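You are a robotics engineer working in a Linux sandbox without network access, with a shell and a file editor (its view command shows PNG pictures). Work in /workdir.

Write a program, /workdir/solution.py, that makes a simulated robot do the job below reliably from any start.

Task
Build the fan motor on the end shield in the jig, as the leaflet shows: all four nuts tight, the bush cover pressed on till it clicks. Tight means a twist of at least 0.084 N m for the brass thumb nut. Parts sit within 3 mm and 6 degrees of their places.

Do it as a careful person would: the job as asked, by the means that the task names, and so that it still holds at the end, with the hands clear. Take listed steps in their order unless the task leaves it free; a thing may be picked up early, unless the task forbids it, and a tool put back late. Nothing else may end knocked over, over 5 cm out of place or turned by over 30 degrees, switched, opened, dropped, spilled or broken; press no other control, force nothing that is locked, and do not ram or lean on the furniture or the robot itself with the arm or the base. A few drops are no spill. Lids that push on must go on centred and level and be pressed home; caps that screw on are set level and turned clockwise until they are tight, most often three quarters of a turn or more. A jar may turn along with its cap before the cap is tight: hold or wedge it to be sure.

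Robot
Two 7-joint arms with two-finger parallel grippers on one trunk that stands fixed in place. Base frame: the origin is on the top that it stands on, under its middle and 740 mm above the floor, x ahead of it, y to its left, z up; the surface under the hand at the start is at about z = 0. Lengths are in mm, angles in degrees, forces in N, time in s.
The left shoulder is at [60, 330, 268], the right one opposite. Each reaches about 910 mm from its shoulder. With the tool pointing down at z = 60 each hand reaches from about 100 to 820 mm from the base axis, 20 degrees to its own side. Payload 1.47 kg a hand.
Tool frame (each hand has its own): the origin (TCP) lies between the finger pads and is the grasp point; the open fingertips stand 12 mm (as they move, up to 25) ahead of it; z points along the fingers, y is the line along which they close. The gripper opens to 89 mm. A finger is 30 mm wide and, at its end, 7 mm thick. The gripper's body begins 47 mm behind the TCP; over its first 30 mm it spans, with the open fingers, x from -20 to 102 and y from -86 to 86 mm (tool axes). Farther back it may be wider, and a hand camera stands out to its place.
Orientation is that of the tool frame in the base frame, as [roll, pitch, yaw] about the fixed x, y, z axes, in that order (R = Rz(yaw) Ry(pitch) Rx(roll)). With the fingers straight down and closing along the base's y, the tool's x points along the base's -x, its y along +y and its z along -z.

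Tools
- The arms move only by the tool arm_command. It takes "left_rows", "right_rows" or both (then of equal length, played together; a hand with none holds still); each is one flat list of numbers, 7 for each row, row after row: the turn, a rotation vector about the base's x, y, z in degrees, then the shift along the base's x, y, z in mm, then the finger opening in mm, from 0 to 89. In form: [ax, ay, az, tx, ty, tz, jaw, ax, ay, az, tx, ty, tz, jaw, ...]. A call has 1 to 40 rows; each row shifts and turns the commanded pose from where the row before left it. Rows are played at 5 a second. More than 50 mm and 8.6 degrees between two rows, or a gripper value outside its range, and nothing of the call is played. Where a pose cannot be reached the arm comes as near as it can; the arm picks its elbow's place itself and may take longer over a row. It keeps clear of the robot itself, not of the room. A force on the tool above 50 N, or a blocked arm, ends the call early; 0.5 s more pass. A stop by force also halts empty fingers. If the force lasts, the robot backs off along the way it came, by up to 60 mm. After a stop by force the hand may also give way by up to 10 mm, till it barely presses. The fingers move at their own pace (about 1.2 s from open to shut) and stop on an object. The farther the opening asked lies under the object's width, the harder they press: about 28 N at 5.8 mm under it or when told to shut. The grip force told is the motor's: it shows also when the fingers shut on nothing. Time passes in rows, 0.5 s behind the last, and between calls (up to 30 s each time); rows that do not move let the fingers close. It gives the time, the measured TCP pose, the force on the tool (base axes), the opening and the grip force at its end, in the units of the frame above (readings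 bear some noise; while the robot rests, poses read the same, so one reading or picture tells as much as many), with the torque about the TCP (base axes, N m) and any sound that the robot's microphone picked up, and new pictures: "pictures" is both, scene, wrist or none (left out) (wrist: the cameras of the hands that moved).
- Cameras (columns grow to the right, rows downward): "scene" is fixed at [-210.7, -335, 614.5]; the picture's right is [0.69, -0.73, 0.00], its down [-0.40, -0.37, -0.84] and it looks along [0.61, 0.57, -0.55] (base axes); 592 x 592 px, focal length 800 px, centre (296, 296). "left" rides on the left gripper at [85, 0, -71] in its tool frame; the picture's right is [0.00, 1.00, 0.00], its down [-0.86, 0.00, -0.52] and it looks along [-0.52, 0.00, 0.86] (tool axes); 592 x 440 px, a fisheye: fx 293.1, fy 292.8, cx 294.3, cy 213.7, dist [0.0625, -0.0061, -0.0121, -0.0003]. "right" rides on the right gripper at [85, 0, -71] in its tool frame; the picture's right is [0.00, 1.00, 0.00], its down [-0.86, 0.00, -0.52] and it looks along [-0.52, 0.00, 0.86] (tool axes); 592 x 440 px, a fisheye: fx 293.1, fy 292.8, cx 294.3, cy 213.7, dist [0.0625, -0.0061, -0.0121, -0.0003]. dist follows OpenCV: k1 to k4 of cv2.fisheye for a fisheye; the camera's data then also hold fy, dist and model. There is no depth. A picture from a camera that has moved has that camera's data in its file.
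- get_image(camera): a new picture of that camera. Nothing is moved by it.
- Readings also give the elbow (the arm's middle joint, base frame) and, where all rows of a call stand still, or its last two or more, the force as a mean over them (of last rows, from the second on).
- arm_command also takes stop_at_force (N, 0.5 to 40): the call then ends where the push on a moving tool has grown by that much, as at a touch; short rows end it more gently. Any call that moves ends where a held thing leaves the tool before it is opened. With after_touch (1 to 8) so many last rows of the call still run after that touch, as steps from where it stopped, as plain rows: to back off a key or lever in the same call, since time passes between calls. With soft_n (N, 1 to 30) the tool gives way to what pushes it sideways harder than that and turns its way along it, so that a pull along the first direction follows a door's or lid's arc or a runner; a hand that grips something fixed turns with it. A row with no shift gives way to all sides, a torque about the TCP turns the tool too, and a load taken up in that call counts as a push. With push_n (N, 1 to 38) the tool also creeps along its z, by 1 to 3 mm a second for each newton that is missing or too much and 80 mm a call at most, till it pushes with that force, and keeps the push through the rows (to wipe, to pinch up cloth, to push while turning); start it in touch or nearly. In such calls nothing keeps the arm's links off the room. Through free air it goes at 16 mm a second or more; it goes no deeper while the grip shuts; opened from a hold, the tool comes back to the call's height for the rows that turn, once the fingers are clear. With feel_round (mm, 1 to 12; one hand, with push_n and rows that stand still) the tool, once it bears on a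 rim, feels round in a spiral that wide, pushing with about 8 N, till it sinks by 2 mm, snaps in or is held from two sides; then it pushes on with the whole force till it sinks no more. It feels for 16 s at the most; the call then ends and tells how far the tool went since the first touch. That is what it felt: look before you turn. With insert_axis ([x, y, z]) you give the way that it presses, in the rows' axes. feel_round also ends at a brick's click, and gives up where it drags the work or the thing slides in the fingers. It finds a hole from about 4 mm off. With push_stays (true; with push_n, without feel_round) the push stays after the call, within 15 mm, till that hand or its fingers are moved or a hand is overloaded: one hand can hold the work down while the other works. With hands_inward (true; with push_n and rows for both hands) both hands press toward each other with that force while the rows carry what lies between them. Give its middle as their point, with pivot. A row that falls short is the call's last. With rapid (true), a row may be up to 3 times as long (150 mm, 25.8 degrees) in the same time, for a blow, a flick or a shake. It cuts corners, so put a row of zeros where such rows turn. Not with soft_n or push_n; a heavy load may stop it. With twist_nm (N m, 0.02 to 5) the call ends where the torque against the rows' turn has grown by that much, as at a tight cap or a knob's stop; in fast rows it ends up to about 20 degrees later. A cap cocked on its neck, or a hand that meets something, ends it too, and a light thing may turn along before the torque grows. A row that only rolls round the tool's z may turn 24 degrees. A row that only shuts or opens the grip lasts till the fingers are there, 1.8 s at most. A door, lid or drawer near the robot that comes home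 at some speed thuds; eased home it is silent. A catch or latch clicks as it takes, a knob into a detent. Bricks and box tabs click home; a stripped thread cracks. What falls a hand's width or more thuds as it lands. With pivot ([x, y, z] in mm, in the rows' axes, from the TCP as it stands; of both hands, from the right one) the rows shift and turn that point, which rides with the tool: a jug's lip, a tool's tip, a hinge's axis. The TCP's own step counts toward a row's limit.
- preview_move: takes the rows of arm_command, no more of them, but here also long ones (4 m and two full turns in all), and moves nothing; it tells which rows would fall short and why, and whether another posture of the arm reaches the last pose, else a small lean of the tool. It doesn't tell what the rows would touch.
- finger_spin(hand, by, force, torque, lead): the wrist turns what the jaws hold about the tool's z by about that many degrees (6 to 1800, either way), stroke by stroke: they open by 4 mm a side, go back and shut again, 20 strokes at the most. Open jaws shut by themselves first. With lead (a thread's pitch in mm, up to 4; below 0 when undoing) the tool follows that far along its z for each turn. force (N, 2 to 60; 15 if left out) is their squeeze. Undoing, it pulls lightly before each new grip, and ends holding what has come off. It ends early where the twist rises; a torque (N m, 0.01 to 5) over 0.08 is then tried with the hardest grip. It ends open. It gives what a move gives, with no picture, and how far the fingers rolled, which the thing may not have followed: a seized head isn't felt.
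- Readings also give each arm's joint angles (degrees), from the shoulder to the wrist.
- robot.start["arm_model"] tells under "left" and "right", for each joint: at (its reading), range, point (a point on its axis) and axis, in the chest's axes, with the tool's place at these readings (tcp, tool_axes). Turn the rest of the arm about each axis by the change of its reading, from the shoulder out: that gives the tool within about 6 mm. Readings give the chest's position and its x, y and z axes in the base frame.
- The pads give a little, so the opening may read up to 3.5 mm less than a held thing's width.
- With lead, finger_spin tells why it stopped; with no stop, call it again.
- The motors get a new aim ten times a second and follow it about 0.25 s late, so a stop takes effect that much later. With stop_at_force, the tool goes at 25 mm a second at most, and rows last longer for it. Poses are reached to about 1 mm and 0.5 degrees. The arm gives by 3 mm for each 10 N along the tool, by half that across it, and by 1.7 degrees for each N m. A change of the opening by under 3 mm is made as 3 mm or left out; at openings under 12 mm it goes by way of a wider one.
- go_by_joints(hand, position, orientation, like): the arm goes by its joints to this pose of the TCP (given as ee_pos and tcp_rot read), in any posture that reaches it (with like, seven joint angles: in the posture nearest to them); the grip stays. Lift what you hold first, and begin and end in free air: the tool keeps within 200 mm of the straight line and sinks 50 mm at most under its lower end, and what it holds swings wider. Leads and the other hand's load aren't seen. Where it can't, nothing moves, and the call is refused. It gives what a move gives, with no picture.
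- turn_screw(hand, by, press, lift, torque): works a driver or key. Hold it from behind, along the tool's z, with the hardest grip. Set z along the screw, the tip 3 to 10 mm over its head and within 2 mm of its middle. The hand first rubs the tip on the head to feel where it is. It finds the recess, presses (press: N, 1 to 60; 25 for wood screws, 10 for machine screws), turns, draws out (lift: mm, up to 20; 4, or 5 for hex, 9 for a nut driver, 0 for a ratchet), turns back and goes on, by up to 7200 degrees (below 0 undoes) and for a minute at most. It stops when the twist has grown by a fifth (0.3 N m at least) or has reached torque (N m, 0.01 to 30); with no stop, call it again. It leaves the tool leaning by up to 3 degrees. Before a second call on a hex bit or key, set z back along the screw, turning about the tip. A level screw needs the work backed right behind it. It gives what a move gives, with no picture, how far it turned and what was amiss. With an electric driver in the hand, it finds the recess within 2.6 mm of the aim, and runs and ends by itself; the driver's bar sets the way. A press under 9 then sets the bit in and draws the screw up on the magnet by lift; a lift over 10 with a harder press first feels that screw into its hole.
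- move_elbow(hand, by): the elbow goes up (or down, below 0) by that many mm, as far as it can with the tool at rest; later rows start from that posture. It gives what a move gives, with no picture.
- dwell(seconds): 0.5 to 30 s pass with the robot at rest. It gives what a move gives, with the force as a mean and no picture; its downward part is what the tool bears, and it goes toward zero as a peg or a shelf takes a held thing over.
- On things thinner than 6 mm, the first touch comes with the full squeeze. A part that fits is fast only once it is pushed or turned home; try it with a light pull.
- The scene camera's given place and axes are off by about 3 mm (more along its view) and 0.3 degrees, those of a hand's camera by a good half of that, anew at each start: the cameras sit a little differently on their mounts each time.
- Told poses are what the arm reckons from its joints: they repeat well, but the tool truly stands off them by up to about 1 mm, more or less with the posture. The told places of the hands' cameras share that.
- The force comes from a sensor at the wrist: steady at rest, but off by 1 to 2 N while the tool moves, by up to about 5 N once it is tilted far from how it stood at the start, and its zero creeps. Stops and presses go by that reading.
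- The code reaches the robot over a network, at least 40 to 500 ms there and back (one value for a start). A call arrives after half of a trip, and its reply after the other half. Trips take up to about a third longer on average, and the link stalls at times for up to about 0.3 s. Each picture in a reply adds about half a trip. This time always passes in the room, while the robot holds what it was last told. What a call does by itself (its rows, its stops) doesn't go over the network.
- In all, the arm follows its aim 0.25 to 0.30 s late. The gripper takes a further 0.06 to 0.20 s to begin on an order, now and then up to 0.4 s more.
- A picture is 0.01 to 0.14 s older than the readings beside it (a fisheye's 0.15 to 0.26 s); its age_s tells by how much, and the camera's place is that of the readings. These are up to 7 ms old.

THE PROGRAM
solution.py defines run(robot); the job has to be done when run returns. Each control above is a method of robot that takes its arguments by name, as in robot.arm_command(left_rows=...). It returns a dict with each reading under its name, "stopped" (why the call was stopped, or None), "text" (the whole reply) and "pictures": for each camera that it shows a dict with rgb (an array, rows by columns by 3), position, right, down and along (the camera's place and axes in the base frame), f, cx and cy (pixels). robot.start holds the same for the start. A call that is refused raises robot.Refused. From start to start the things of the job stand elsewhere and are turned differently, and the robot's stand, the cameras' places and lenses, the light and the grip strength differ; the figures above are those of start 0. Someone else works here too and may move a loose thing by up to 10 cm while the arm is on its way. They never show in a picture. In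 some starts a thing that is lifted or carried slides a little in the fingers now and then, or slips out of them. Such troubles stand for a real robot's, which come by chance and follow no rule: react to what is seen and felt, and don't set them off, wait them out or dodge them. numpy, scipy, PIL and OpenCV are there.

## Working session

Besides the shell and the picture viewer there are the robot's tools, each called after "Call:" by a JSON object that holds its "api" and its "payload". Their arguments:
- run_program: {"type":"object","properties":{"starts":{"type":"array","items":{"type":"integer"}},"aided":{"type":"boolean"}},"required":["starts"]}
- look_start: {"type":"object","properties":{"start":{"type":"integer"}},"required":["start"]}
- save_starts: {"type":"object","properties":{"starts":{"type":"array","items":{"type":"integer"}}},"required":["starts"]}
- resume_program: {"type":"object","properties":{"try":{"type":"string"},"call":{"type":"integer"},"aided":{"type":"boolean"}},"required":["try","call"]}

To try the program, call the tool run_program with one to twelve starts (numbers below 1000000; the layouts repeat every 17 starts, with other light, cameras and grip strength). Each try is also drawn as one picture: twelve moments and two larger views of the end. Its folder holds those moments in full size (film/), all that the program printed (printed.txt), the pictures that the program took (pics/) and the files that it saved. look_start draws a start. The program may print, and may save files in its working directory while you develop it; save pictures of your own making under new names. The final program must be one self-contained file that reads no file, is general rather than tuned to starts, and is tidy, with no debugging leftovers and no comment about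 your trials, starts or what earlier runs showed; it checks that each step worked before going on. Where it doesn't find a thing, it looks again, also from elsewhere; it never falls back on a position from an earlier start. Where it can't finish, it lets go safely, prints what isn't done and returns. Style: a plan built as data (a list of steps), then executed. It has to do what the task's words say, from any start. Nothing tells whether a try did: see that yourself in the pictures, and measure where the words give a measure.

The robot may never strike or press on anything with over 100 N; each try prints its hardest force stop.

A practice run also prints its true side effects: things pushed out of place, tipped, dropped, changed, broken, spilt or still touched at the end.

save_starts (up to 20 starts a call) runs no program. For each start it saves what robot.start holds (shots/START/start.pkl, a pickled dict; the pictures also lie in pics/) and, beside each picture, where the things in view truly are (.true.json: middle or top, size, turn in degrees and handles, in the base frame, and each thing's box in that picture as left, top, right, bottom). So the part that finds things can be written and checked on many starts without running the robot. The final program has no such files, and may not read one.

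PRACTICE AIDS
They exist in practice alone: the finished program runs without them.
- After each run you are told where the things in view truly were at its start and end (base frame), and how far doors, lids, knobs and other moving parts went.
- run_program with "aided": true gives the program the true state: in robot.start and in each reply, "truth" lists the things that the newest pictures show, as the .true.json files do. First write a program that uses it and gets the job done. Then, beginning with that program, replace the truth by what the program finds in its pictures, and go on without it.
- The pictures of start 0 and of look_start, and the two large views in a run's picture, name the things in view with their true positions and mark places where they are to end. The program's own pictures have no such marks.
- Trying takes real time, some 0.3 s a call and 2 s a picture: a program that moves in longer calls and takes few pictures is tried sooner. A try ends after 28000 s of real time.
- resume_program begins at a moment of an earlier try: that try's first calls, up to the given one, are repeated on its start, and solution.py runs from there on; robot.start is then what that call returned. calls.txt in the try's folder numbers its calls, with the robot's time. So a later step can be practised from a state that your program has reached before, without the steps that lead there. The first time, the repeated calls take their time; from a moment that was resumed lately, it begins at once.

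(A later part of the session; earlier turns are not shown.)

```bash
cd /workdir; cat src/e_bench*
```

```text
# ---------------------------------------------------------------- the bench, and ways to move about on it

WRIST = (Round(60, -60, 200),)
OPENING = 12                # how much wider than a thing the fingers come down on it


@dataclass(frozen=True, eq=False)
class Move:
    """An arm takes a thing at one pose and lets it go at another."""
    arm: Arm
    hold: Hold
    grasp: np.ndarray
    release: np.ndarray


def above(grasp, hold):
    """The grasp, drawn back until the fingers are well clear of the thing."""
    return grasp @ frame((0, 0, hold.load.bounds[0][2] - 55))


class Bench:
    """Keeps track of what stands where."""

    def __init__(self, arms, jig, leaflet, parts):
        self.arms = arms
        places = ((ROBOT, np.eye(4)), (RACK + WALLS + BEYOND_BENCH, jig), (LEAFLET, leaflet))
        self.room = [Body((solid,), pose) for shape, pose in places for solid in shape]
        self.motor = Body(JIG + REAR_SHIELD, jig)
        self.loose = [Thing(part.shape, jig @ frame(place), part) for part, place in RINGS_ON_POSTS]
        self.unfitted = list(parts)

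    def missing(self):
        parts = list(self.unfitted)
        for thing in self.loose:
            if thing.part in parts:
                parts.remove(thing.part)
        return parts

    def notice(self, views):
        """Forgets the things that these pictures show to be gone, and adds the missing ones that they show."""
        scenery = [*self.room, self.motor, *(thing for thing in self.loose if thing.on_post)]
        searches = [Search(view, scenery) for view in views]
        self.loose = [thing for thing in self.loose if not any(search.misses(thing) for search in searches)]
        self.loose += identify(searches, self.missing(), self.loose)

    def inspect(self, view, thing):
        """Where exactly a thing is, by a picture from close by; None if it is not there."""
        self.loose.remove(thing)
        if not thing.on_post:
            self.notice([view])
        near = [new for new in self.loose if new.part is thing.part and norm(new.middle - thing.middle) < 20]
        seen, score = examine(view, near[0] if near else thing, thing)
        if score < 0.3:
            return None
        seen = max(seen.twins(), key=lambda twin: twin.pose[:3, 2] @ thing.pose[:3, 2] - turn_between(twin.pose, seen.pose) / 1e3)
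        seen = replace(seen, ends_known=thing.ends_known and seen.pose[:3, 2] @ thing.pose[:3, 2] > 0.8)
        self.loose = [other for other in self.loose if other not in near[:1]] + [seen]
        return seen

    def build(self, step):
        shape = self.motor.shape + tuple(solid.shifted(*step.seat) for solid in step.part.shape)
        self.motor = Body(shape, self.motor.pose)
        self.unfitted.remove(step.part)

    def is_clear(self, movers, margin, but=None):
        bodies = [body for body in (self.motor, *self.loose, *self.room) if body is not but]
        return all(mover.clears(body, margin) for mover in movers for body in bodies)

    def admits(self, pose, opening, margin, but=None):
        """Whether a hand may be at that pose."""
        movers = [Body(hand_shape(round(opening)), pose)]
        wrist = apply(pose, WRIST_POINT)
        if wrist[2] < 200:
            movers.append(Body(WRIST, frame(wrist)))
        return movers[0].bounds[0][2] > 1 and self.is_clear(movers, margin, but)

    def routes(self, arm, goal):
        """Clear ways to a pose, up, across and down, the lowest first. They keep further off things away from
        their ends."""
        start, end = arm.stance(arm.pose), arm.stance(goal)

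        def passable(pose):
            margin = min(12, 1.5 + 0.2 * min(apart(pose, other) + 2 * turn_between(pose, other)
                                             for other in (arm.pose, goal)))
            loads = [arm.hold.load.moved(pose)] if arm.hold else []
            return (arm.stretches_to(pose) and self.admits(pose, arm.width, margin) and self.is_clear(loads, margin)
                    and all(load.bounds[0][2] > margin for load in loads))

        def routes_by(detour):
            for height in range(max(60, int(min(start[2], end[2]))), 370, 25):
                tops = [np.r_[stance[:2], max(stance[2], height), stance[3:]] for stance in (start, end)]
                middle = [np.r_[azimuth, detour or radius, z, twist, min(lean, 0) if detour is None else 0]
                          for azimuth, radius, z, twist, lean in tops]
                poses = glide([arm.pose, *arm.swing(start, tops[0], *middle, tops[1], end)], 15)[1:]
                if all(passable(pose) for pose in poses if stride(pose, arm.pose) > 20):
                    yield poses

        for detour in (None, 0, 250, 400):
            yield from islice(routes_by(detour), 0, 5, 4)

    def grasps(self, arm, thing, hold, margin):
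        """The clear poses in which an arm gets this hold of a thing, the least twisted first."""
        poses = [twin.pose @ inv(hold.load.pose) for twin in thing.twins()]
        for grasp in sorted(poses, key=lambda pose: abs(arm.stance(pose)[3])):
            way = glide([grasp, above(grasp, hold), raised(above(grasp, hold), 75)], 20)
            if arm.reaches(above(grasp, hold), margin) and all(
                    arm.reaches(pose, margin) and self.admits(pose, hold.width + OPENING, margin, thing) for pose in way):
                yield grasp

    def lookout(self, release, hold):
        """The pose over the motor from which the camera sees both the held thing and its seat."""
        rise = self.motor.bounds[1][2] + 20 - hold.load.moved(release).bounds[0][2]
        return raised(release, rise) @ frame((-hold.width / 2 - 10, 0, 0))

    def seatings(self, arm, hold, step, margin):
        """The clear poses in which an arm has the held part in its seat."""
        jig = self.motor.pose
        poses = [hold.bringing(apply(jig, step.seat), bearing(jig[:3, 0]) + facing, 0)
                 for facing in range(0, 360, 90)]
        for release in sorted(poses, key=lambda pose: abs(arm.stance(pose)[3])):
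            if abs(wrap(bearing((inv(jig) @ release @ hold.load.pose)[:3, 0]), step.part.symmetry or 1)) > 10:
                continue
            way = (release, raised(release, 50), self.lookout(release, hold))
            hand = Body(hand_shape(round(hold.width + step.slack)), raised(release, step.drop + 2))
            if hand.clears(self.motor, 0.5) and all(
                    arm.reaches(pose, margin) and self.admits(pose, hold.width + OPENING, margin, self.motor)
                    for pose in way):
                yield release

    def is_handy(self, thing, step):
        """Whether an arm can take a thing a stage further from there."""
        return any(next(self.grasps(arm, thing, hold, 10), None) is not None
                   and (not thing.upright or next(self.seatings(arm, hold, step, 3), None) is not None)
                   for arm in self.arms for hold in holds(thing, True))

    def settings(self, arm, hold, thing, step):
        """The clear poses in which an arm sets the held thing down at a handy spot, tipped up if the hold allows."""
        tips = hold.useful and not thing.upright
        lean = hold.lean if not tips else hold.upright_lean if thing.part is ROTOR else 68
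        twists = (60, -60, 90, -90) if tips else (0, 45, -45, 90, -90, 120, -120)
        spots = product(range(-90, 91, 8), range(400 if tips else 280, 530, 40))
        for azimuth, radius in sorted(spots, key=lambda spot: apart(arm.pose_at(*spot, 0), thing.pose)):
            spot = arm.pose_at(azimuth, radius, 0)[:3, 3]
            patch = Body((Round(hold.width / 2, 0, 150),), frame(spot))
            if not (self.is_clear([patch], 30, thing) and all(patch.clears(body, 60) for body in self.room)):
                continue
            for twist in twists:
                release = hold.bringing(spot, azimuth + twist, lean)
                placed = hold.load.moved(release).settled()
                if (all(arm.reaches(pose, 10) and self.admits(pose, hold.width + OPENING, 10, thing)
                        for pose in (release, raised(release, 30)))
                        and self.is_clear([placed], 20, thing) and self.is_handy(placed, step)):
                    yield release

    def moves(self, arms, things, step):
        """The ways to get one of these things a stage nearer to its seat, the best first."""
        for useful, margin, thing in product((True, False), (10, 3), sorted(things, key=lambda it: not it.upright)):
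            ends = (thing.pose, self.motor.pose)
            handiest = sorted(arms, key=lambda arm: sum(abs(arm.stance(pose)[1] - 400) for pose in ends))
            for hold, arm in product(holds(thing, useful), handiest):
                for grasp in islice(self.grasps(arm, thing, hold, margin), 2):
                    releases = (self.seatings(arm, hold, step, margin) if useful and thing.upright
                                else self.settings(arm, hold, thing, step))
                    for release in islice(releases, 4):
                        yield thing, Move(arm, hold, grasp, release)
                        if not arm.reaches(grasp, margin):
                            break
```

```bash
cd /workdir; cat src/f_job*
```

```text
# ---------------------------------------------------------------- the job

GIVE = 0.25                 # how far the arm gives along the tool, in mm for each newton


class Job:
    def __init__(self, robot):
        self.arms = self.left, self.right = Arm(robot, "left"), Arm(robot, "right")
        self.troubles = (Trouble, robot.Refused)
        self.bench = None
        self.last_seen = None

    # ------------------------------------------------------------ looking round

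    def survey(self, parts):
        """Finds the jig, the leaflet and the parts."""
        shots = {arm: [] for arm in self.arms}
        self.bench = Bench(self.arms, *self.find_furniture(shots), parts)
        for arm in self.arms:
            arm.home = self.clear_pose(arm, [(azimuth * arm.side, 260, 340) for azimuth in range(60, -46, -15)], 40)
            self.park(arm)
        for arm in self.arms:
            stances = [(azimuth * arm.side, 330, 300, 0, 15) for azimuth in range(35, -36, -10)]
            self.travel(arm, self.clear_pose(arm, stances, 40))
            shots[arm].append(arm.shoot())
            azimuth, distance = arm.stance(self.bench.motor.pose)[:2]
            radii = sorted(range(280, 581, 20), key=lambda radius: abs(radius - distance))
            for twist in (-90, 0, 90):
                self.travel(arm, self.clear_pose(arm, [(azimuth, radius, 175, twist) for radius in radii], 15))
                shots[arm].append(arm.shoot())
            arm.calibrate(shots[arm][-3:], self.bench.motor)
        views = [View(*shot, arm.mount) for arm in self.arms for shot in shots[arm]]
        self.bench.motor = views[-1].fit(self.bench.motor, (3, 3, 0, 0, 0, 1), [views[-1].hand])[0]
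        self.bench.notice(views)

    def find_furniture(self, shots):
        """The poses of the jig and the leaflet, as seen from high above."""
        for arm in (self.right, self.left):
            arm.rise(max(5, 345 - arm.pose[2, 3]), 40)
            arm.go_by_joints(arm.pose_at(-15 * arm.side, 270, 340))
        for azimuths in ((60, 15), (75, 40, 0)):
            for arm, azimuth in product(self.arms, azimuths):
                arm.follow(arm.swing(arm.stance(arm.pose), (-azimuth * arm.side, 330, 300, 0, 15)))
                shots[arm].append(arm.shoot())
            views = [View(*shot, arm.mount) for arm in self.arms for shot in shots[arm]]
            jig = find_jig(views)
            leaflet = None if jig is None else find_leaflet(views, jig)
            if leaflet is not None:
                return jig, leaflet
        raise Trouble("the jig and the leaflet are not in sight")

    def clear_pose(self, arm, stances, margin):
        """The first of these stances at which the open hand has that much room."""
        for stance in stances:
            if self.bench.admits(arm.pose_at(*stance), 88, margin):
                return arm.pose_at(*stance)
        raise Trouble(f"the {arm.name} hand has no room")

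    def find(self, part):
        """The loose things of that kind. Where none is known, looks round until one is seen."""
        outlooks = [(arm, arm.pose_at(azimuth, 330, 280, twist, 10)) for twist in (0, 70, -70)
                    for arm in self.arms for azimuth in range(-90 + twist // 5, 91, 36)]
        if self.last_seen is not None:
            outlooks.sort(key=lambda outlook: apart(outlook[1], self.last_seen))
        for arm, pose in outlooks:
            if any(thing.part is part for thing in self.bench.loose):
                break
            if self.bench.admits(pose, 88, 30) and self.can_go(arm, pose):
                self.travel(arm, pose, 88)
                self.bench.notice([arm.look()])
        things = [thing for thing in self.bench.loose if thing.part is part]
        if not things:
            raise Trouble(f"the {part.name} is not to be seen")
        return things

    # ------------------------------------------------------------ getting about

    def go(self, arm, goal):
        if arm.elbow_aside > 80:
            arm.raise_elbow()
        route = next(filter(arm.previews, self.bench.routes(arm, goal)), None)
        if route is None:
            arm.barred.append(goal)
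            raise Trouble(f"the {arm.name} arm has no clear way")
        arm.follow(route)

    def park(self, arm):
        if stride(arm.pose, arm.home) > 10:
            self.go(arm, arm.home)
        if abs(arm.joints[2]) > 25:
            arm.go_by_joints(arm.home)

    def make_way(self, arm):
        for other in self.arms:
            if other is not arm:
                self.park(other)

    def can_go(self, arm, *goals):
        """Asks the robot whether an arm gets through these poses; if not, the last one is barred."""
        self.make_way(arm)
        if arm.previews(arm.swing(*map(arm.stance, (arm.pose, *goals)))):
            return True
        arm.barred.append(goals[-1])
        return False

    def travel(self, arm, goal, opening=None):
        self.make_way(arm)
        if opening and abs(opening - arm.jaw) > 1:
            arm.grip(opening)
        self.go(arm, goal)

    # ------------------------------------------------------------ taking and setting down

    def choose(self, arms, things, step):
        for thing, move in islice(self.bench.moves(arms, things, step), 100):
            way = (above(move.grasp, move.hold), move.grasp, raised(move.grasp, 60), raised(move.release, 60), move.release)
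            if self.can_go(move.arm, *way[:2]) and self.can_go(move.arm, *way):
                return thing, move
        raise Trouble(f"the {step.part.name} is out of reach")

    def approach(self, step):
        """Goes over a part of the kind needed, until a picture from there shows exactly where it is."""
        thing = None
        for _ in range(6):
            if thing is None:
                thing, move = self.choose(self.arms, self.find(step.part), step)
            self.last_seen = thing.pose
            self.travel(move.arm, above(move.grasp, move.hold), move.hold.width + OPENING)
            thing = self.bench.inspect(move.arm.look(), thing)
            if thing is not None:
                thing, move = self.choose([move.arm], [thing], step)
                if stride(move.arm.pose, above(move.grasp, move.hold)) < 60:
                    return thing, move
        raise Trouble(f"the {step.part.name} is not clearly seen")

    def fetch(self, step):
        """Gets a part upright into a hand that reaches its seat, shifting it or standing it up first if need be."""
        for _ in range(8):
            thing, move = self.approach(step)
            if not self.take(thing, move):
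                continue
            if move.hold.useful and thing.upright:
                return move
            self.set_down(move.arm, move.release)
        raise Trouble(f"the {step.part.name} does not come to stand")

    def take(self, thing, move):
        """Picks a thing up. A nut that turns out to be the other way round is left for another grasp."""
        arm, hold = move.arm, move.hold
        clear = above(move.grasp, hold)
        self.travel(arm, clear, hold.width + OPENING)
        try:
            if not arm.follow([move.grasp], 4, touch=5):
                raise Trouble(f"the fingers met something at the {thing.part.name}")
            arm.settle(move.grasp)
            if thing.part is NUT and hold.useful and not thing.ends_known:
                nut = replace(hold.load.moved(move.grasp), ends_known=True)
                if shows_open_end(arm.look(), nut):
                    self.bench.loose[self.bench.loose.index(thing)] = nut.flipped()
                    return False
            if thing.bounds[1][2] < 4:
                arm.follow([raised(move.grasp, -4)], 0.7, touch=2)
                arm.rise(0.8)
            arm.grip(hold.width - 1.3 if thing.part is FELT else 0)
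            if not -4.5 < arm.width - hold.width < 2.5:
                arm.grip(hold.width + OPENING)
                raise Trouble(f"the fingers did not close on the {thing.part.name}")
            self.bench.loose.remove(thing)
            along, _, deep = (inv(arm.pose) @ move.grasp)[:3, 3]
            arm.hold = replace(hold, load=hold.load.moved(frame((along, 0, deep))))
            return True
        finally:
            arm.follow([clear], 8)

    def check_load(self, arm):
        """Looks whether the held thing has slid in the fingers, and returns the picture."""
        view = arm.look()
        (seen, share), (slid, slid_share) = (view.fit(arm.load, spread, [view.hand], arm.pose) for spread in
                                             ((0.4, 0.3, 0.4, 0, 0, 0), (1.5, 0.3, 3, 0, 5, 0)))
        arm.hold = replace(arm.hold, load=(slid if slid_share > share + 0.15 else seen).moved(inv(arm.pose)))
        return view

    def set_down(self, arm, release):
        planned = arm.hold
        self.travel(arm, raised(release, 30))
        self.check_load(arm)
        azimuth, _, _, twist, lean = arm.stance(release)
        release = arm.hold.bringing((*planned.load.moved(release).pose[:2, 3], 0), azimuth + twist, lean)
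        if arm.follow([raised(release, 5)], 5, touch=4):
            arm.follow([raised(release, -3)], 0.7, touch=2)
        self.bench.loose.append(arm.let_go(OPENING).settled())
        self.last_seen = release
        arm.rise(45, 8)

    # ------------------------------------------------------------ fitting

    def fit(self, step):
        move = self.fetch(step)
        self.insert(move.arm, move.release, step)
        step.finish(self, move.arm, step)
        self.bench.build(step)
        self.withdraw(move.arm)

    def withdraw(self, arm):
        """Rises until the fingers and what they hold are over the motor's top."""
        lowest = min(arm.pose[2, 3] - 25, arm.load.bounds[0][2] if arm.hold else np.inf)
        if lowest < self.bench.motor.bounds[1][2] + 15:
            arm.rise(self.bench.motor.bounds[1][2] + 20 - lowest, 8)

    def height(self, arm, step):
        """How far the held part's foot is over its seat."""
        return arm.load.pose[2, 3] - apply(self.bench.motor.pose, step.seat)[2]

    def insert(self, arm, release, step):
        """Lowers the held part into its seat. One that goes over the shaft first meets the shaft where that leans."""
        bench = self.bench
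        self.travel(arm, bench.lookout(release, arm.hold))
        view = self.check_load(arm)
        blockers = [view.hand, arm.load]
        bench.motor, share = view.fit(bench.motor, (1.2, 1.2, 0, 0, 0, 0.5), blockers)
        if share < 0.3:
            raise Trouble("the motor is not clearly seen")
        jig = bench.motor.pose
        facing = bearing(release[:3, 1]) + 90
        facing -= wrap(facing - bearing(jig[:3, 0]), 90)
        seated = arm.hold.bringing(apply(jig, step.seat), facing, arm.hold.upright_lean)
        entry = raised(seated, step.mouth - step.seat[2])
        bottom = raised(seated, step.drop or -3)
        way = [bottom]
        if step.on_shaft:
            tip, _ = view.fit(Body(SHAFT_TIP, jig), (2, 2, 0, 0, 0, 0), blockers)
            aside = frame((tip.pose - jig)[:3, 3])
            way, entry = [aside @ raised(entry, -4), raised(entry, -11), bottom], aside @ entry
        arm.follow([raised(entry, arm.pose[2, 3] - entry[2, 3])])
        if not arm.follow([raised(entry, 4)], 5, touch=4):
            raise Trouble(f"the {step.part.name} met something over its seat")
        arm.settle(raised(entry, 4))
        for reach in (2.5, 3.5, 4, None):
            if arm.follow(way, 1.5, touch=4) or self.height(arm, step) < step.rest + 1.2 or not reach:
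                break
            arm.rest(3, push_n=step.force, feel_round=reach)
            if self.height(arm, step) < step.rest + 1.2:
                break
            way = [pose for pose in way[:-1] if pose[2, 3] < arm.pose[2, 3] - 3][-1:]
            way = [*way, bottom] if way else [raised(arm.pose, bottom[2, 3] - arm.pose[2, 3])]
        if self.height(arm, step) > max(step.rest, step.drop) + 2.5:
            raise Trouble(f"the {step.part.name} does not go down into its seat")

    def release(self, arm, step):
        arm.let_go(step.slack)

    def touch_top(self, arm, step, opening):
        """Lets the part go and sets the fingertips on its top. Returns the hand's height for when it is home."""
        arm.rise(GIVE * max(arm.borne, 0), 2)
        arm.let_go(step.slack)
        home = apply(self.bench.motor.pose, step.seat)[2] + step.part.height + reach_of_tips(opening)
        arm.rise(home + 9 - arm.pose[2, 3], 8)
        arm.grip(opening)
        arm.follow([raised(arm.pose, -11)], 1, touch=4)
        return home

    def pat_down(self, arm, step):
        home = self.touch_top(arm, step, 19)
        if arm.pose[2, 3] > home + 2.5:
            raise Trouble(f"the {step.part.name} does not lie flat")

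    def press_home(self, arm, step):
        home = self.touch_top(arm, step, 12)
        for force in (25, 38):
            arm.rest(6, push_n=force)
            if arm.pose[2, 3] < home + 1.5:
                return
        raise Trouble(f"the {step.part.name} does not go home")

    def snap_on(self, arm, step):
        self.touch_top(arm, step, 16)
        for force in (15, 25, 32, 38, 38):
            if "snap" in str(arm.rest(6, push_n=force).get("heard")):
                return
        raise Trouble(f"the {step.part.name} does not click")

    def screw_tight(self, arm, step):
        arm.hold = None
        for _ in range(5):
            reply = arm.read(arm.robot.finger_spin(hand=arm.name, by=1800, lead=0.7, torque=0.12))
            arm.jaw = arm.width
            if "torque asked for" in (reply["stopped"] or ""):
                return
            if arm.width < 5:
                break
        raise Trouble(f"the {step.part.name} does not get tight")

    # ------------------------------------------------------------ when something goes wrong

    def recover(self, step):
        """Gets the hands clear, and sets down what they still hold."""
        for arm in self.arms:
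            if stride(arm.pose, arm.home) > 10 and apart(arm.pose, self.bench.motor.pose) < 70:
                self.withdraw(arm)
            if arm.hold:
                arm.hold = replace(arm.hold, useful=False, lean=arm.stance(arm.pose)[4])
                for release in islice(self.bench.settings(arm, arm.hold, arm.load, step), 30):
                    if self.can_go(arm, raised(release, 60), release):
                        self.set_down(arm, release)
                        break

    def carry_out(self, step):
        """Fits a part, with fresh tries where something goes wrong."""
        for arm in self.arms:
            arm.barred = []
        for tries_left in reversed(range(8)):
            try:
                self.recover(step)
                return self.fit(step)
            except self.troubles as trouble:
                if not tries_left:
                    raise
                print(f"Trying again: {trouble}.")

    def leave(self, step):
        """Sets down what is still held, and parks the arms as far as they can be."""
        for action, subject in ((self.recover, step), *((self.park, arm) for arm in self.arms)):
            with suppress(*self.troubles):
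                action(subject)


@dataclass(frozen=True)
class Step:
    part: Part
    seat: tuple             # where its foot ends, in the jig's axes
    mouth: float            # the height of its foot when it first meets the motor
    finish: object          # what is done once it is lowered
    on_shaft: bool = False
    rest: float = 0         # how far over its seat it comes to rest by itself
    drop: float = 0         # how far over its seat it is let go, where the fingers have no room
    force: float = 8        # with which it is pushed in
    slack: float = 6        # how far the fingers open


SHAFT_TIP = (Round(3.8, 113, 125.5),)

PLAN = [
    Step(CAPACITOR, (46, 0, 24), 34.5, Job.release),
    Step(BUSH, (0, 0, 25), 29, Job.press_home, force=20),
    Step(FELT, (0, 0, 29), 38, Job.pat_down),
    Step(STATOR, (0, 0, 32), 87, Job.release),
    Step(ROTOR, (0, 0, 26.5), 73, Job.release, slack=10),
    Step(SPACER, (0, 0, 65), 126.5, Job.release, on_shaft=True, drop=2),
    Step(WASHER, (0, 0, 77), 126.5, Job.release, on_shaft=True),
    Step(FRONT_SHIELD, (0, 0, 64), 109.5, Job.release, on_shaft=True),
    *(Step(NUT, (*STUDS[stud], 84), 95, Job.screw_tight, rest=4.5) for stud in (0, 2, 1, 3)),
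    Step(BUSH, (0, 0, 85), 126.5, Job.press_home, on_shaft=True, force=20),
    Step(FELT, (0, 0, 89), 98, Job.pat_down),
    Step(COVER, (0, 0, 84), 110, Job.snap_on, on_shaft=True, rest=4),
    Step(COLLAR, (0, 0, 101), 126.5, Job.release, on_shaft=True),
]


def run(robot):
    job, steps = Job(robot), list(PLAN)
    try:
        job.survey([step.part for step in steps])
        while steps:
            job.carry_out(steps[0])
            del steps[0]
    except job.troubles as trouble:
        print(f"Stopped: {trouble}. Not fitted: {', '.join(step.part.name for step in steps)}.")
    if all(arm.home is not None for arm in job.arms):
        job.leave((steps or PLAN)[0])
```

```bash
cd /workdir; cat src/a_geometry* src/b_models*
```

```text
"""Builds the fan motor on the end shield in the jig, step by step as the leaflet shows.

Lengths are in mm, angles in degrees, forces in N. A pose is a 4 x 4 matrix. The hand cameras
find the jig and the parts by matching their models; touch tells whether a part has gone home.
"""
from contextlib import suppress
from dataclasses import dataclass, replace
from functools import cached_property, lru_cache
from itertools import islice, pairwise, product
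from operator import itemgetter

import cv2
import numpy as np
from numpy.linalg import inv, norm
from scipy.spatial.transform import Rotation, Slerp


class Trouble(Exception):
    """Something did not go as planned; the step may be tried again."""


# ---------------------------------------------------------------- poses and solids

def frame(shift=(0, 0, 0), turn=(0, 0, 0)):
    pose = np.eye(4)
    pose[:3, :3] = Rotation.from_rotvec(turn, degrees=True).as_matrix()
    pose[:3, 3] = shift
    return pose


def raised(pose, height):
    return frame((0, 0, height)) @ pose


def hand_pose(point, facing, lean=0):
    """Fingers down, with the camera on the side of that bearing. A lean raises the camera."""
    return frame(point, (0, 0, facing)) @ frame(turn=(180, 0, 0)) @ frame(turn=(0, lean, 0))


def apply(pose, points):
    return np.asarray(points, float) @ pose[:3, :3].T + pose[:3, 3]


def unit(vector):
    return vector / np.maximum(norm(vector, axis=-1, keepdims=True), 1e-9)


def wrap(angle, period=360):
    return (angle + period / 2) % period - period / 2


def bearing(vector):
    return np.degrees(np.arctan2(vector[1], vector[0]))


def heading(angle):
    return np.array([np.cos(np.radians(angle)), np.sin(np.radians(angle)), 0])


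def apart(one, other):
    """The level distance between two poses."""
    return norm(one[:2, 3] - other[:2, 3])


def turn_between(one, other):
    return np.degrees(Rotation.from_matrix(one[:3, :3].T @ other[:3, :3]).magnitude())


def stride(one, other):
    """About how far the outermost part of a hand goes from one pose to the other."""
    return norm(one[:3, 3] - other[:3, 3]) + 2 * turn_between(one, other)


def glide(poses, step):
    """The same way, in even steps of that length and 8 degrees at the most."""
    turns = Rotation.from_matrix([pose[:3, :3] for pose in poses])
    points = np.array([pose[:3, 3] for pose in poses])
    times = np.cumsum([0] + [max(norm(a[:3, 3] - b[:3, 3]) / step, turn_between(a, b) / 8, 1e-6)
                             for a, b in pairwise(poses)])
    ticks = np.linspace(0, times[-1], int(np.ceil(times[-1])) + 1)
    points = np.transpose([np.interp(ticks, times, axis) for axis in points.T])
    return list(map(frame, points, Slerp(times, turns)(ticks).as_rotvec(degrees=True)))


def line(start, end):
    return np.linspace(start, end, int(np.clip(norm(np.subtract(end, start)) / 1.5, 2, 30)) + 1)


@dataclass(frozen=True)
class Round:
    """A cylinder along z, maybe with a bore. One without height is only a ring to look for."""
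    radius: float
    low: float
    high: float
    x: float = 0
    y: float = 0
    bore: float = 0

    def shifted(self, x, y, z):
        return replace(self, x=self.x + x, y=self.y + y, low=self.low + z, high=self.high + z)

    def at(self, angle, radius, height):
        return np.stack(np.broadcast_arrays(self.x + radius * np.cos(angle),
                                            self.y + radius * np.sin(angle), height), -1)

    def edges(self, eye):
        rings = {(radius, height) for radius in (self.radius, self.bore) if radius
                 for height in (self.low, self.high)}
        edges = [self.at(np.linspace(0, 2 * np.pi, int(np.clip(4 * radius, 10, 60))), radius, height)
                 for radius, height in sorted(rings)]
        if self.high > self.low:
            way = eye[:2] - (self.x, self.y)
            spread = np.arccos(self.radius / max(norm(way), self.radius))
            for angle in np.arctan2(way[1], way[0]) + np.array([spread, -spread]):
                edges.append(line(self.at(angle, self.radius, self.low), self.at(angle, self.radius, self.high)))
        return edges

    def crossing(self, start, way, grow):
        """For which t the lines start + t * way enter and leave."""
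        offset = start[..., :2] - (self.x, self.y)
        square = (way[..., :2] ** 2).sum(-1)
        middle = -(offset * way[..., :2]).sum(-1) / square
        half = np.sqrt(np.maximum(middle ** 2 - ((offset ** 2).sum(-1) - (self.radius + grow) ** 2) / square, 0))
        low, high = ((level - start[..., 2]) / way[..., 2] for level in (self.low - grow, self.high + grow))
        half = half * (self.high > self.low)
        return np.maximum(middle - half, np.minimum(low, high)), np.minimum(middle + half, np.maximum(low, high))

    def distance(self, points):
        side = np.hypot(points[..., 0] - self.x, points[..., 1] - self.y) - self.radius
        end = np.maximum(self.low - points[..., 2], points[..., 2] - self.high)
        return np.hypot(np.maximum(side, 0), np.maximum(end, 0)) + np.minimum(np.maximum(side, end), 0)


@dataclass(frozen=True)
class Block:
    """A box, given by its range along each axis."""
    x: tuple
    y: tuple
    z: tuple

    def shifted(self, *by):
        return Block(*((low + shift, high + shift) for (low, high), shift in zip((self.x, self.y, self.z), by)))

    def edges(self, eye):
        corners = list(product(self.x, self.y, self.z))
        return [line(a, b) for a, b in product(corners, corners) if a < b and np.not_equal(a, b).sum() == 1]

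    def crossing(self, start, way, grow):
        low, high = np.transpose([self.x, self.y, self.z])
        near, far = (low - grow - start) / way, (high + grow - start) / way
        return np.minimum(near, far).max(-1), np.maximum(near, far).min(-1)

    def distance(self, points):
        low, high = np.transpose([self.x, self.y, self.z])
        beyond = np.maximum(low - points, points - high)
        return norm(np.maximum(beyond, 0), axis=-1) + np.minimum(beyond.max(-1), 0)


@lru_cache(maxsize=None)
def wireframe(shape):
    return np.vstack([edge[::2] for solid in shape for edge in solid.edges(np.array([1e4, 0, 0]))])


@dataclass(frozen=True, eq=False)
class Body:
    """A tuple of solids at a pose."""
    shape: tuple
    pose: np.ndarray

    def moved(self, by):
        return replace(self, pose=by @ self.pose)

    @cached_property
    def points(self):
        return apply(self.pose, wireframe(self.shape))

    @cached_property
    def bounds(self):
        return self.points.min(0), self.points.max(0)

    @property
    def middle(self):
        points = wireframe(self.shape)
        return apply(self.pose, (points.min(0) + points.max(0)) / 2)

    def outline(self, eye):
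        """Points on the edges that face the eye, and the way that the edges run there."""
        edges = [apply(self.pose, edge) for solid in self.shape for edge in solid.edges(apply(inv(self.pose), eye))]
        points = np.vstack([edge[1:-1] for edge in edges])
        tangents = unit(np.vstack([edge[2:] - edge[:-2] for edge in edges]))
        shown = ~self.hides(points, eye)
        return points[shown], tangents[shown]

    def distance(self, points):
        local = apply(inv(self.pose), points)
        return np.min([solid.distance(local) for solid in self.shape], axis=0)

    def clears(self, other, margin):
        for one, two in ((self, other), (other, self)):
            low, high = two.bounds[0] - margin, two.bounds[1] + margin
            if (one.bounds[0] > high).any() or (one.bounds[1] < low).any():
                return True
            near = one.points[((one.points > low) & (one.points < high)).all(1)]
            if len(near) and two.distance(near).min() < margin:
                return False
        return True

    def hides(self, points, eye, grow=-0.15):
        back = inv(self.pose)
        start = apply(back, points)
        way = apply(back, eye) - start
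        way[abs(way) < 1e-6] = 1e-6
        hidden = np.zeros(start.shape[:-1], bool)
        for solid in self.shape:
            enter, leave = solid.crossing(start, way, grow)
            hidden |= (enter < leave) & (leave > 0) & (enter < 1)
        return hidden


# ---------------------------------------------------------------- the hand, the bench and the parts

CAMERA = frame((85, 0, -70.5), (0, -31.15, 0)) @ frame(turn=(0, 0, 90))
WRIST_POINT = (0, 0, -247)
STUDS = ((-23, -23), (-23, 23), (23, 23), (23, -23))


def reach_of_tips(width):
    """How far the fingertips stand ahead of the TCP."""
    return np.sqrt(55 ** 2 - (width / 2 - 9) ** 2) - 30.04


@lru_cache(maxsize=None)
def hand_shape(width):
    half, tip = width / 2, reach_of_tips(width)
    knuckle = max(60, half + 42)
    finger = [((-15, 15), (half, half + 7), (tip - 40, tip)),
              ((-9, 9), (half, half + 13), (tip - 55, tip - 9)),
              ((-11, 11), (half, half + 26), (tip - 62, tip - 34)),
              ((-11, 11), (half, knuckle), (-80, tip - 50))]
    return (*(Block(x, side, z) for x, y, z in finger for side in (y, (-y[1], -y[0]))),
            Block((-21, 21), (-52, 52), (-80, -47)), Block((-38, 38), (-52, 52), (-165, -80)),
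            Block((-55, -30), (-18, 18), (-123, -80)), Block((38, 112), (-17, 17), (-125, -78)),
            Round(50, -290, -165))


ROBOT = (*(solid for y in (-330, 330) for solid in (Round(64, 0, 16, 60, y), Round(50, 0, 200, 60, y),
                                                    Round(62, 200, 340, 60, y),
                                                    Block((-30, 20), (y - 22, y + 22), (20, 75)))),
         Round(48, 0, 85), Block((-110, 73), (-27, 27), (85, 110)),
         *(Round(32, 110 + 50 * rung, 160 + 50 * rung, -10 - 15 * rung) for rung in range(10)))
JIG = (Block((-54.4, 74.4), (-69.4, 69.4), (0, 20)), Block((-41.6, 41.6), (-41.6, 41.6), (20, 28)),
       *(Round(3.5, 20, 20.5, x, y) for x in (-45, 65) for y in (-60, 60)))
REAR_SHIELD = (Block((35.3, 56.7), (-21.3, 21.3), (24, 34.5)), Round(11.4, 24, 29, bore=8.7),
               *(Round(5, 24, 40.7, x, y) for x, y in STUDS), *(Round(2, 40.7, 95, x, y) for x, y in STUDS))
RACK = (Block((104, 136), (130, 306), (0, 8)), Round(5, 8, 25, 120, 165),
        Round(9, 8, 28, 120, 220), Round(9, 8, 28, 120, 275), Block((-2, 42), (238, 282), (0, 14)))
WALLS = (Block((435, 600), (-900, 900), (0, 900)), Block((-500, 600), (615, 800), (0, 900)),
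         Block((-500, 600), (-1000, -860), (0, 900)), Block((150, 435), (-900, -650), (0, 130)))
BEYOND_BENCH = (Block((-900, -365), (-1200, 1200), (-5, 1)),)
LEAFLET = tuple(Block((10 * rung - 4, 196), (-211, 211), (20 * rung, 20 * rung + 20)) for rung in range(14))


@dataclass(frozen=True, eq=False)
class Part:
    name: str
    shape: tuple            # standing the right way up, with the middle of its foot at the origin
    tone: tuple             # against that of the bench mat
    grip: float             # the height of the fingertips over its foot
    symmetry: int = 0       # the least turn about z that leaves it the same; 0 if it is round
    reversible: bool = False

    @property
    def height(self):
        return max(wireframe(self.shape)[:, 2])

    @lru_cache(maxsize=None)
    def resting(self):
        """For each side that it may rest on, the ways in which it may be turned."""
        sides = [((0, 0, 0), range(0, self.symmetry or 1, 15))]
        if self.height > 10:
            sides.append(((0, 90, 0), range(0, 360, 10 if self.height > 50 else 20)))
        if self.symmetry == 180:
            sides.append(((90, 0, 0), range(0, 180, 15)))
        return [[Thing(self.shape, frame(turn=(0, 0, yaw)) @ frame(turn=tip), self).settled() for yaw in yaws]
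                for tip, yaws in sides]


@dataclass(frozen=True, eq=False)
class Thing(Body):
    part: Part
    ends_known: bool = False

    @property
    def upright(self):
        return self.pose[2, 2] > 0.7

    @property
    def lying(self):
        return abs(self.pose[2, 2]) <= 0.7

    @property
    def on_post(self):
        return self.upright and self.pose[2, 3] > 10

    def flipped(self):
        """The thing with its ends swapped."""
        middle = apply(self.pose, wireframe(self.shape[:1]).mean(0) * (0, 0, 1))
        return self.moved(frame(middle, (0, 0, 180) if self.lying else 180 * self.pose[:3, 0]) @ frame(-middle))

    def twins(self):
        """The thing in each pose that looks the same."""
        if not self.lying:
            return [replace(self, pose=self.pose @ frame(turn=(0, 0, yaw)))
                    for yaw in range(0, 360, self.part.symmetry or 15)]
        either_way = self.part.reversible or self.part is NUT and not self.ends_known
        return [self, self.flipped()] if either_way else [self]

    def settled(self):
        """The thing as it comes to rest on the bench."""
        axis = self.pose[:3, 2]
        normal = np.cross(axis, unit(axis * ((1, 1, 0) if self.lying else (0, 0, 1))))
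        turn = unit(normal) * np.degrees(np.arcsin(norm(normal)))
        thing = self.moved(frame(self.middle, turn) @ frame(-self.middle))
        return thing.moved(frame((0, 0, -thing.bounds[0][2])))


CAPACITOR = Part("capacitor", (Block((-7.5, 7.5), (-17.8, 17.8), (0, 26.5)),
                               *(Block((-0.4, 0.4), (y - 2.4, y + 2.4), (26.5, 31)) for y in (-10, 10))),
                 (-0.55, 0.18, 0.09), 15, 180)
BUSH = Part("bush", (Round(7.7, 0, 12.8, bore=4.8),), (-0.3, 0.42, -0.26), 6.5, reversible=True)
FELT = Part("felt ring", (Round(13.4, 0, 5.9, bore=8.8),), (0.4, 0.27, -0.05), -0.5, reversible=True)
STATOR = Part("stator", (Block((-29, 29), (-29, 29), (8.2, 32.2)), Round(24.5, 0, 40.7, bore=19.6),
                         *(Round(2.65, 32.2, 32.2, x, y) for x, y in STUDS)), (-0.45, 0.43, -0.04), 14, 90)
ROTOR = Part("rotor", (Round(15.2, 13.7, 37.6), Round(3.8, 0, 98.5)), (0, 0.17, 0.13), 80)
SPACER = Part("spacer", (Round(7.3, 0, 11.9, bore=4.6),), (-0.3, -0.08, 0.38), 7, reversible=True)
WASHER = Part("washer", (Round(10.5, 0, 3, bore=4.7),), (-0.1, 0.6, -0.05), -1, reversible=True)
FRONT_SHIELD = Part("front shield", (Block((-29, 29), (-29, 29), (17, 20.3)), Round(11.2, 20.3, 25, bore=9.2),
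                                     *(Round(5, 0, 17, x, y) for x, y in STUDS),
                                     *(Round(2.4, 20.3, 20.3, x, y) for x, y in STUDS)), (0.38, 0.19, 0.13), 13, 90)
NUT = Part("nut", (Round(6.3, 0, 17),), (-0.1, 0.3, -0.42), 7)
COVER = Part("cover", (Round(17, 0, 16.4, bore=5.1),), (-0.5, 0.18, 0.12), 8)
COLLAR = Part("collar", (Round(9, 0, 15.9, bore=4.5),), (0.48, 0.2, 0.09), 8, reversible=True)
RINGS_ON_POSTS = ((WASHER, (120, 165, 20)), (FELT, (120, 220, 20)), (FELT, (120, 275, 20)))
```

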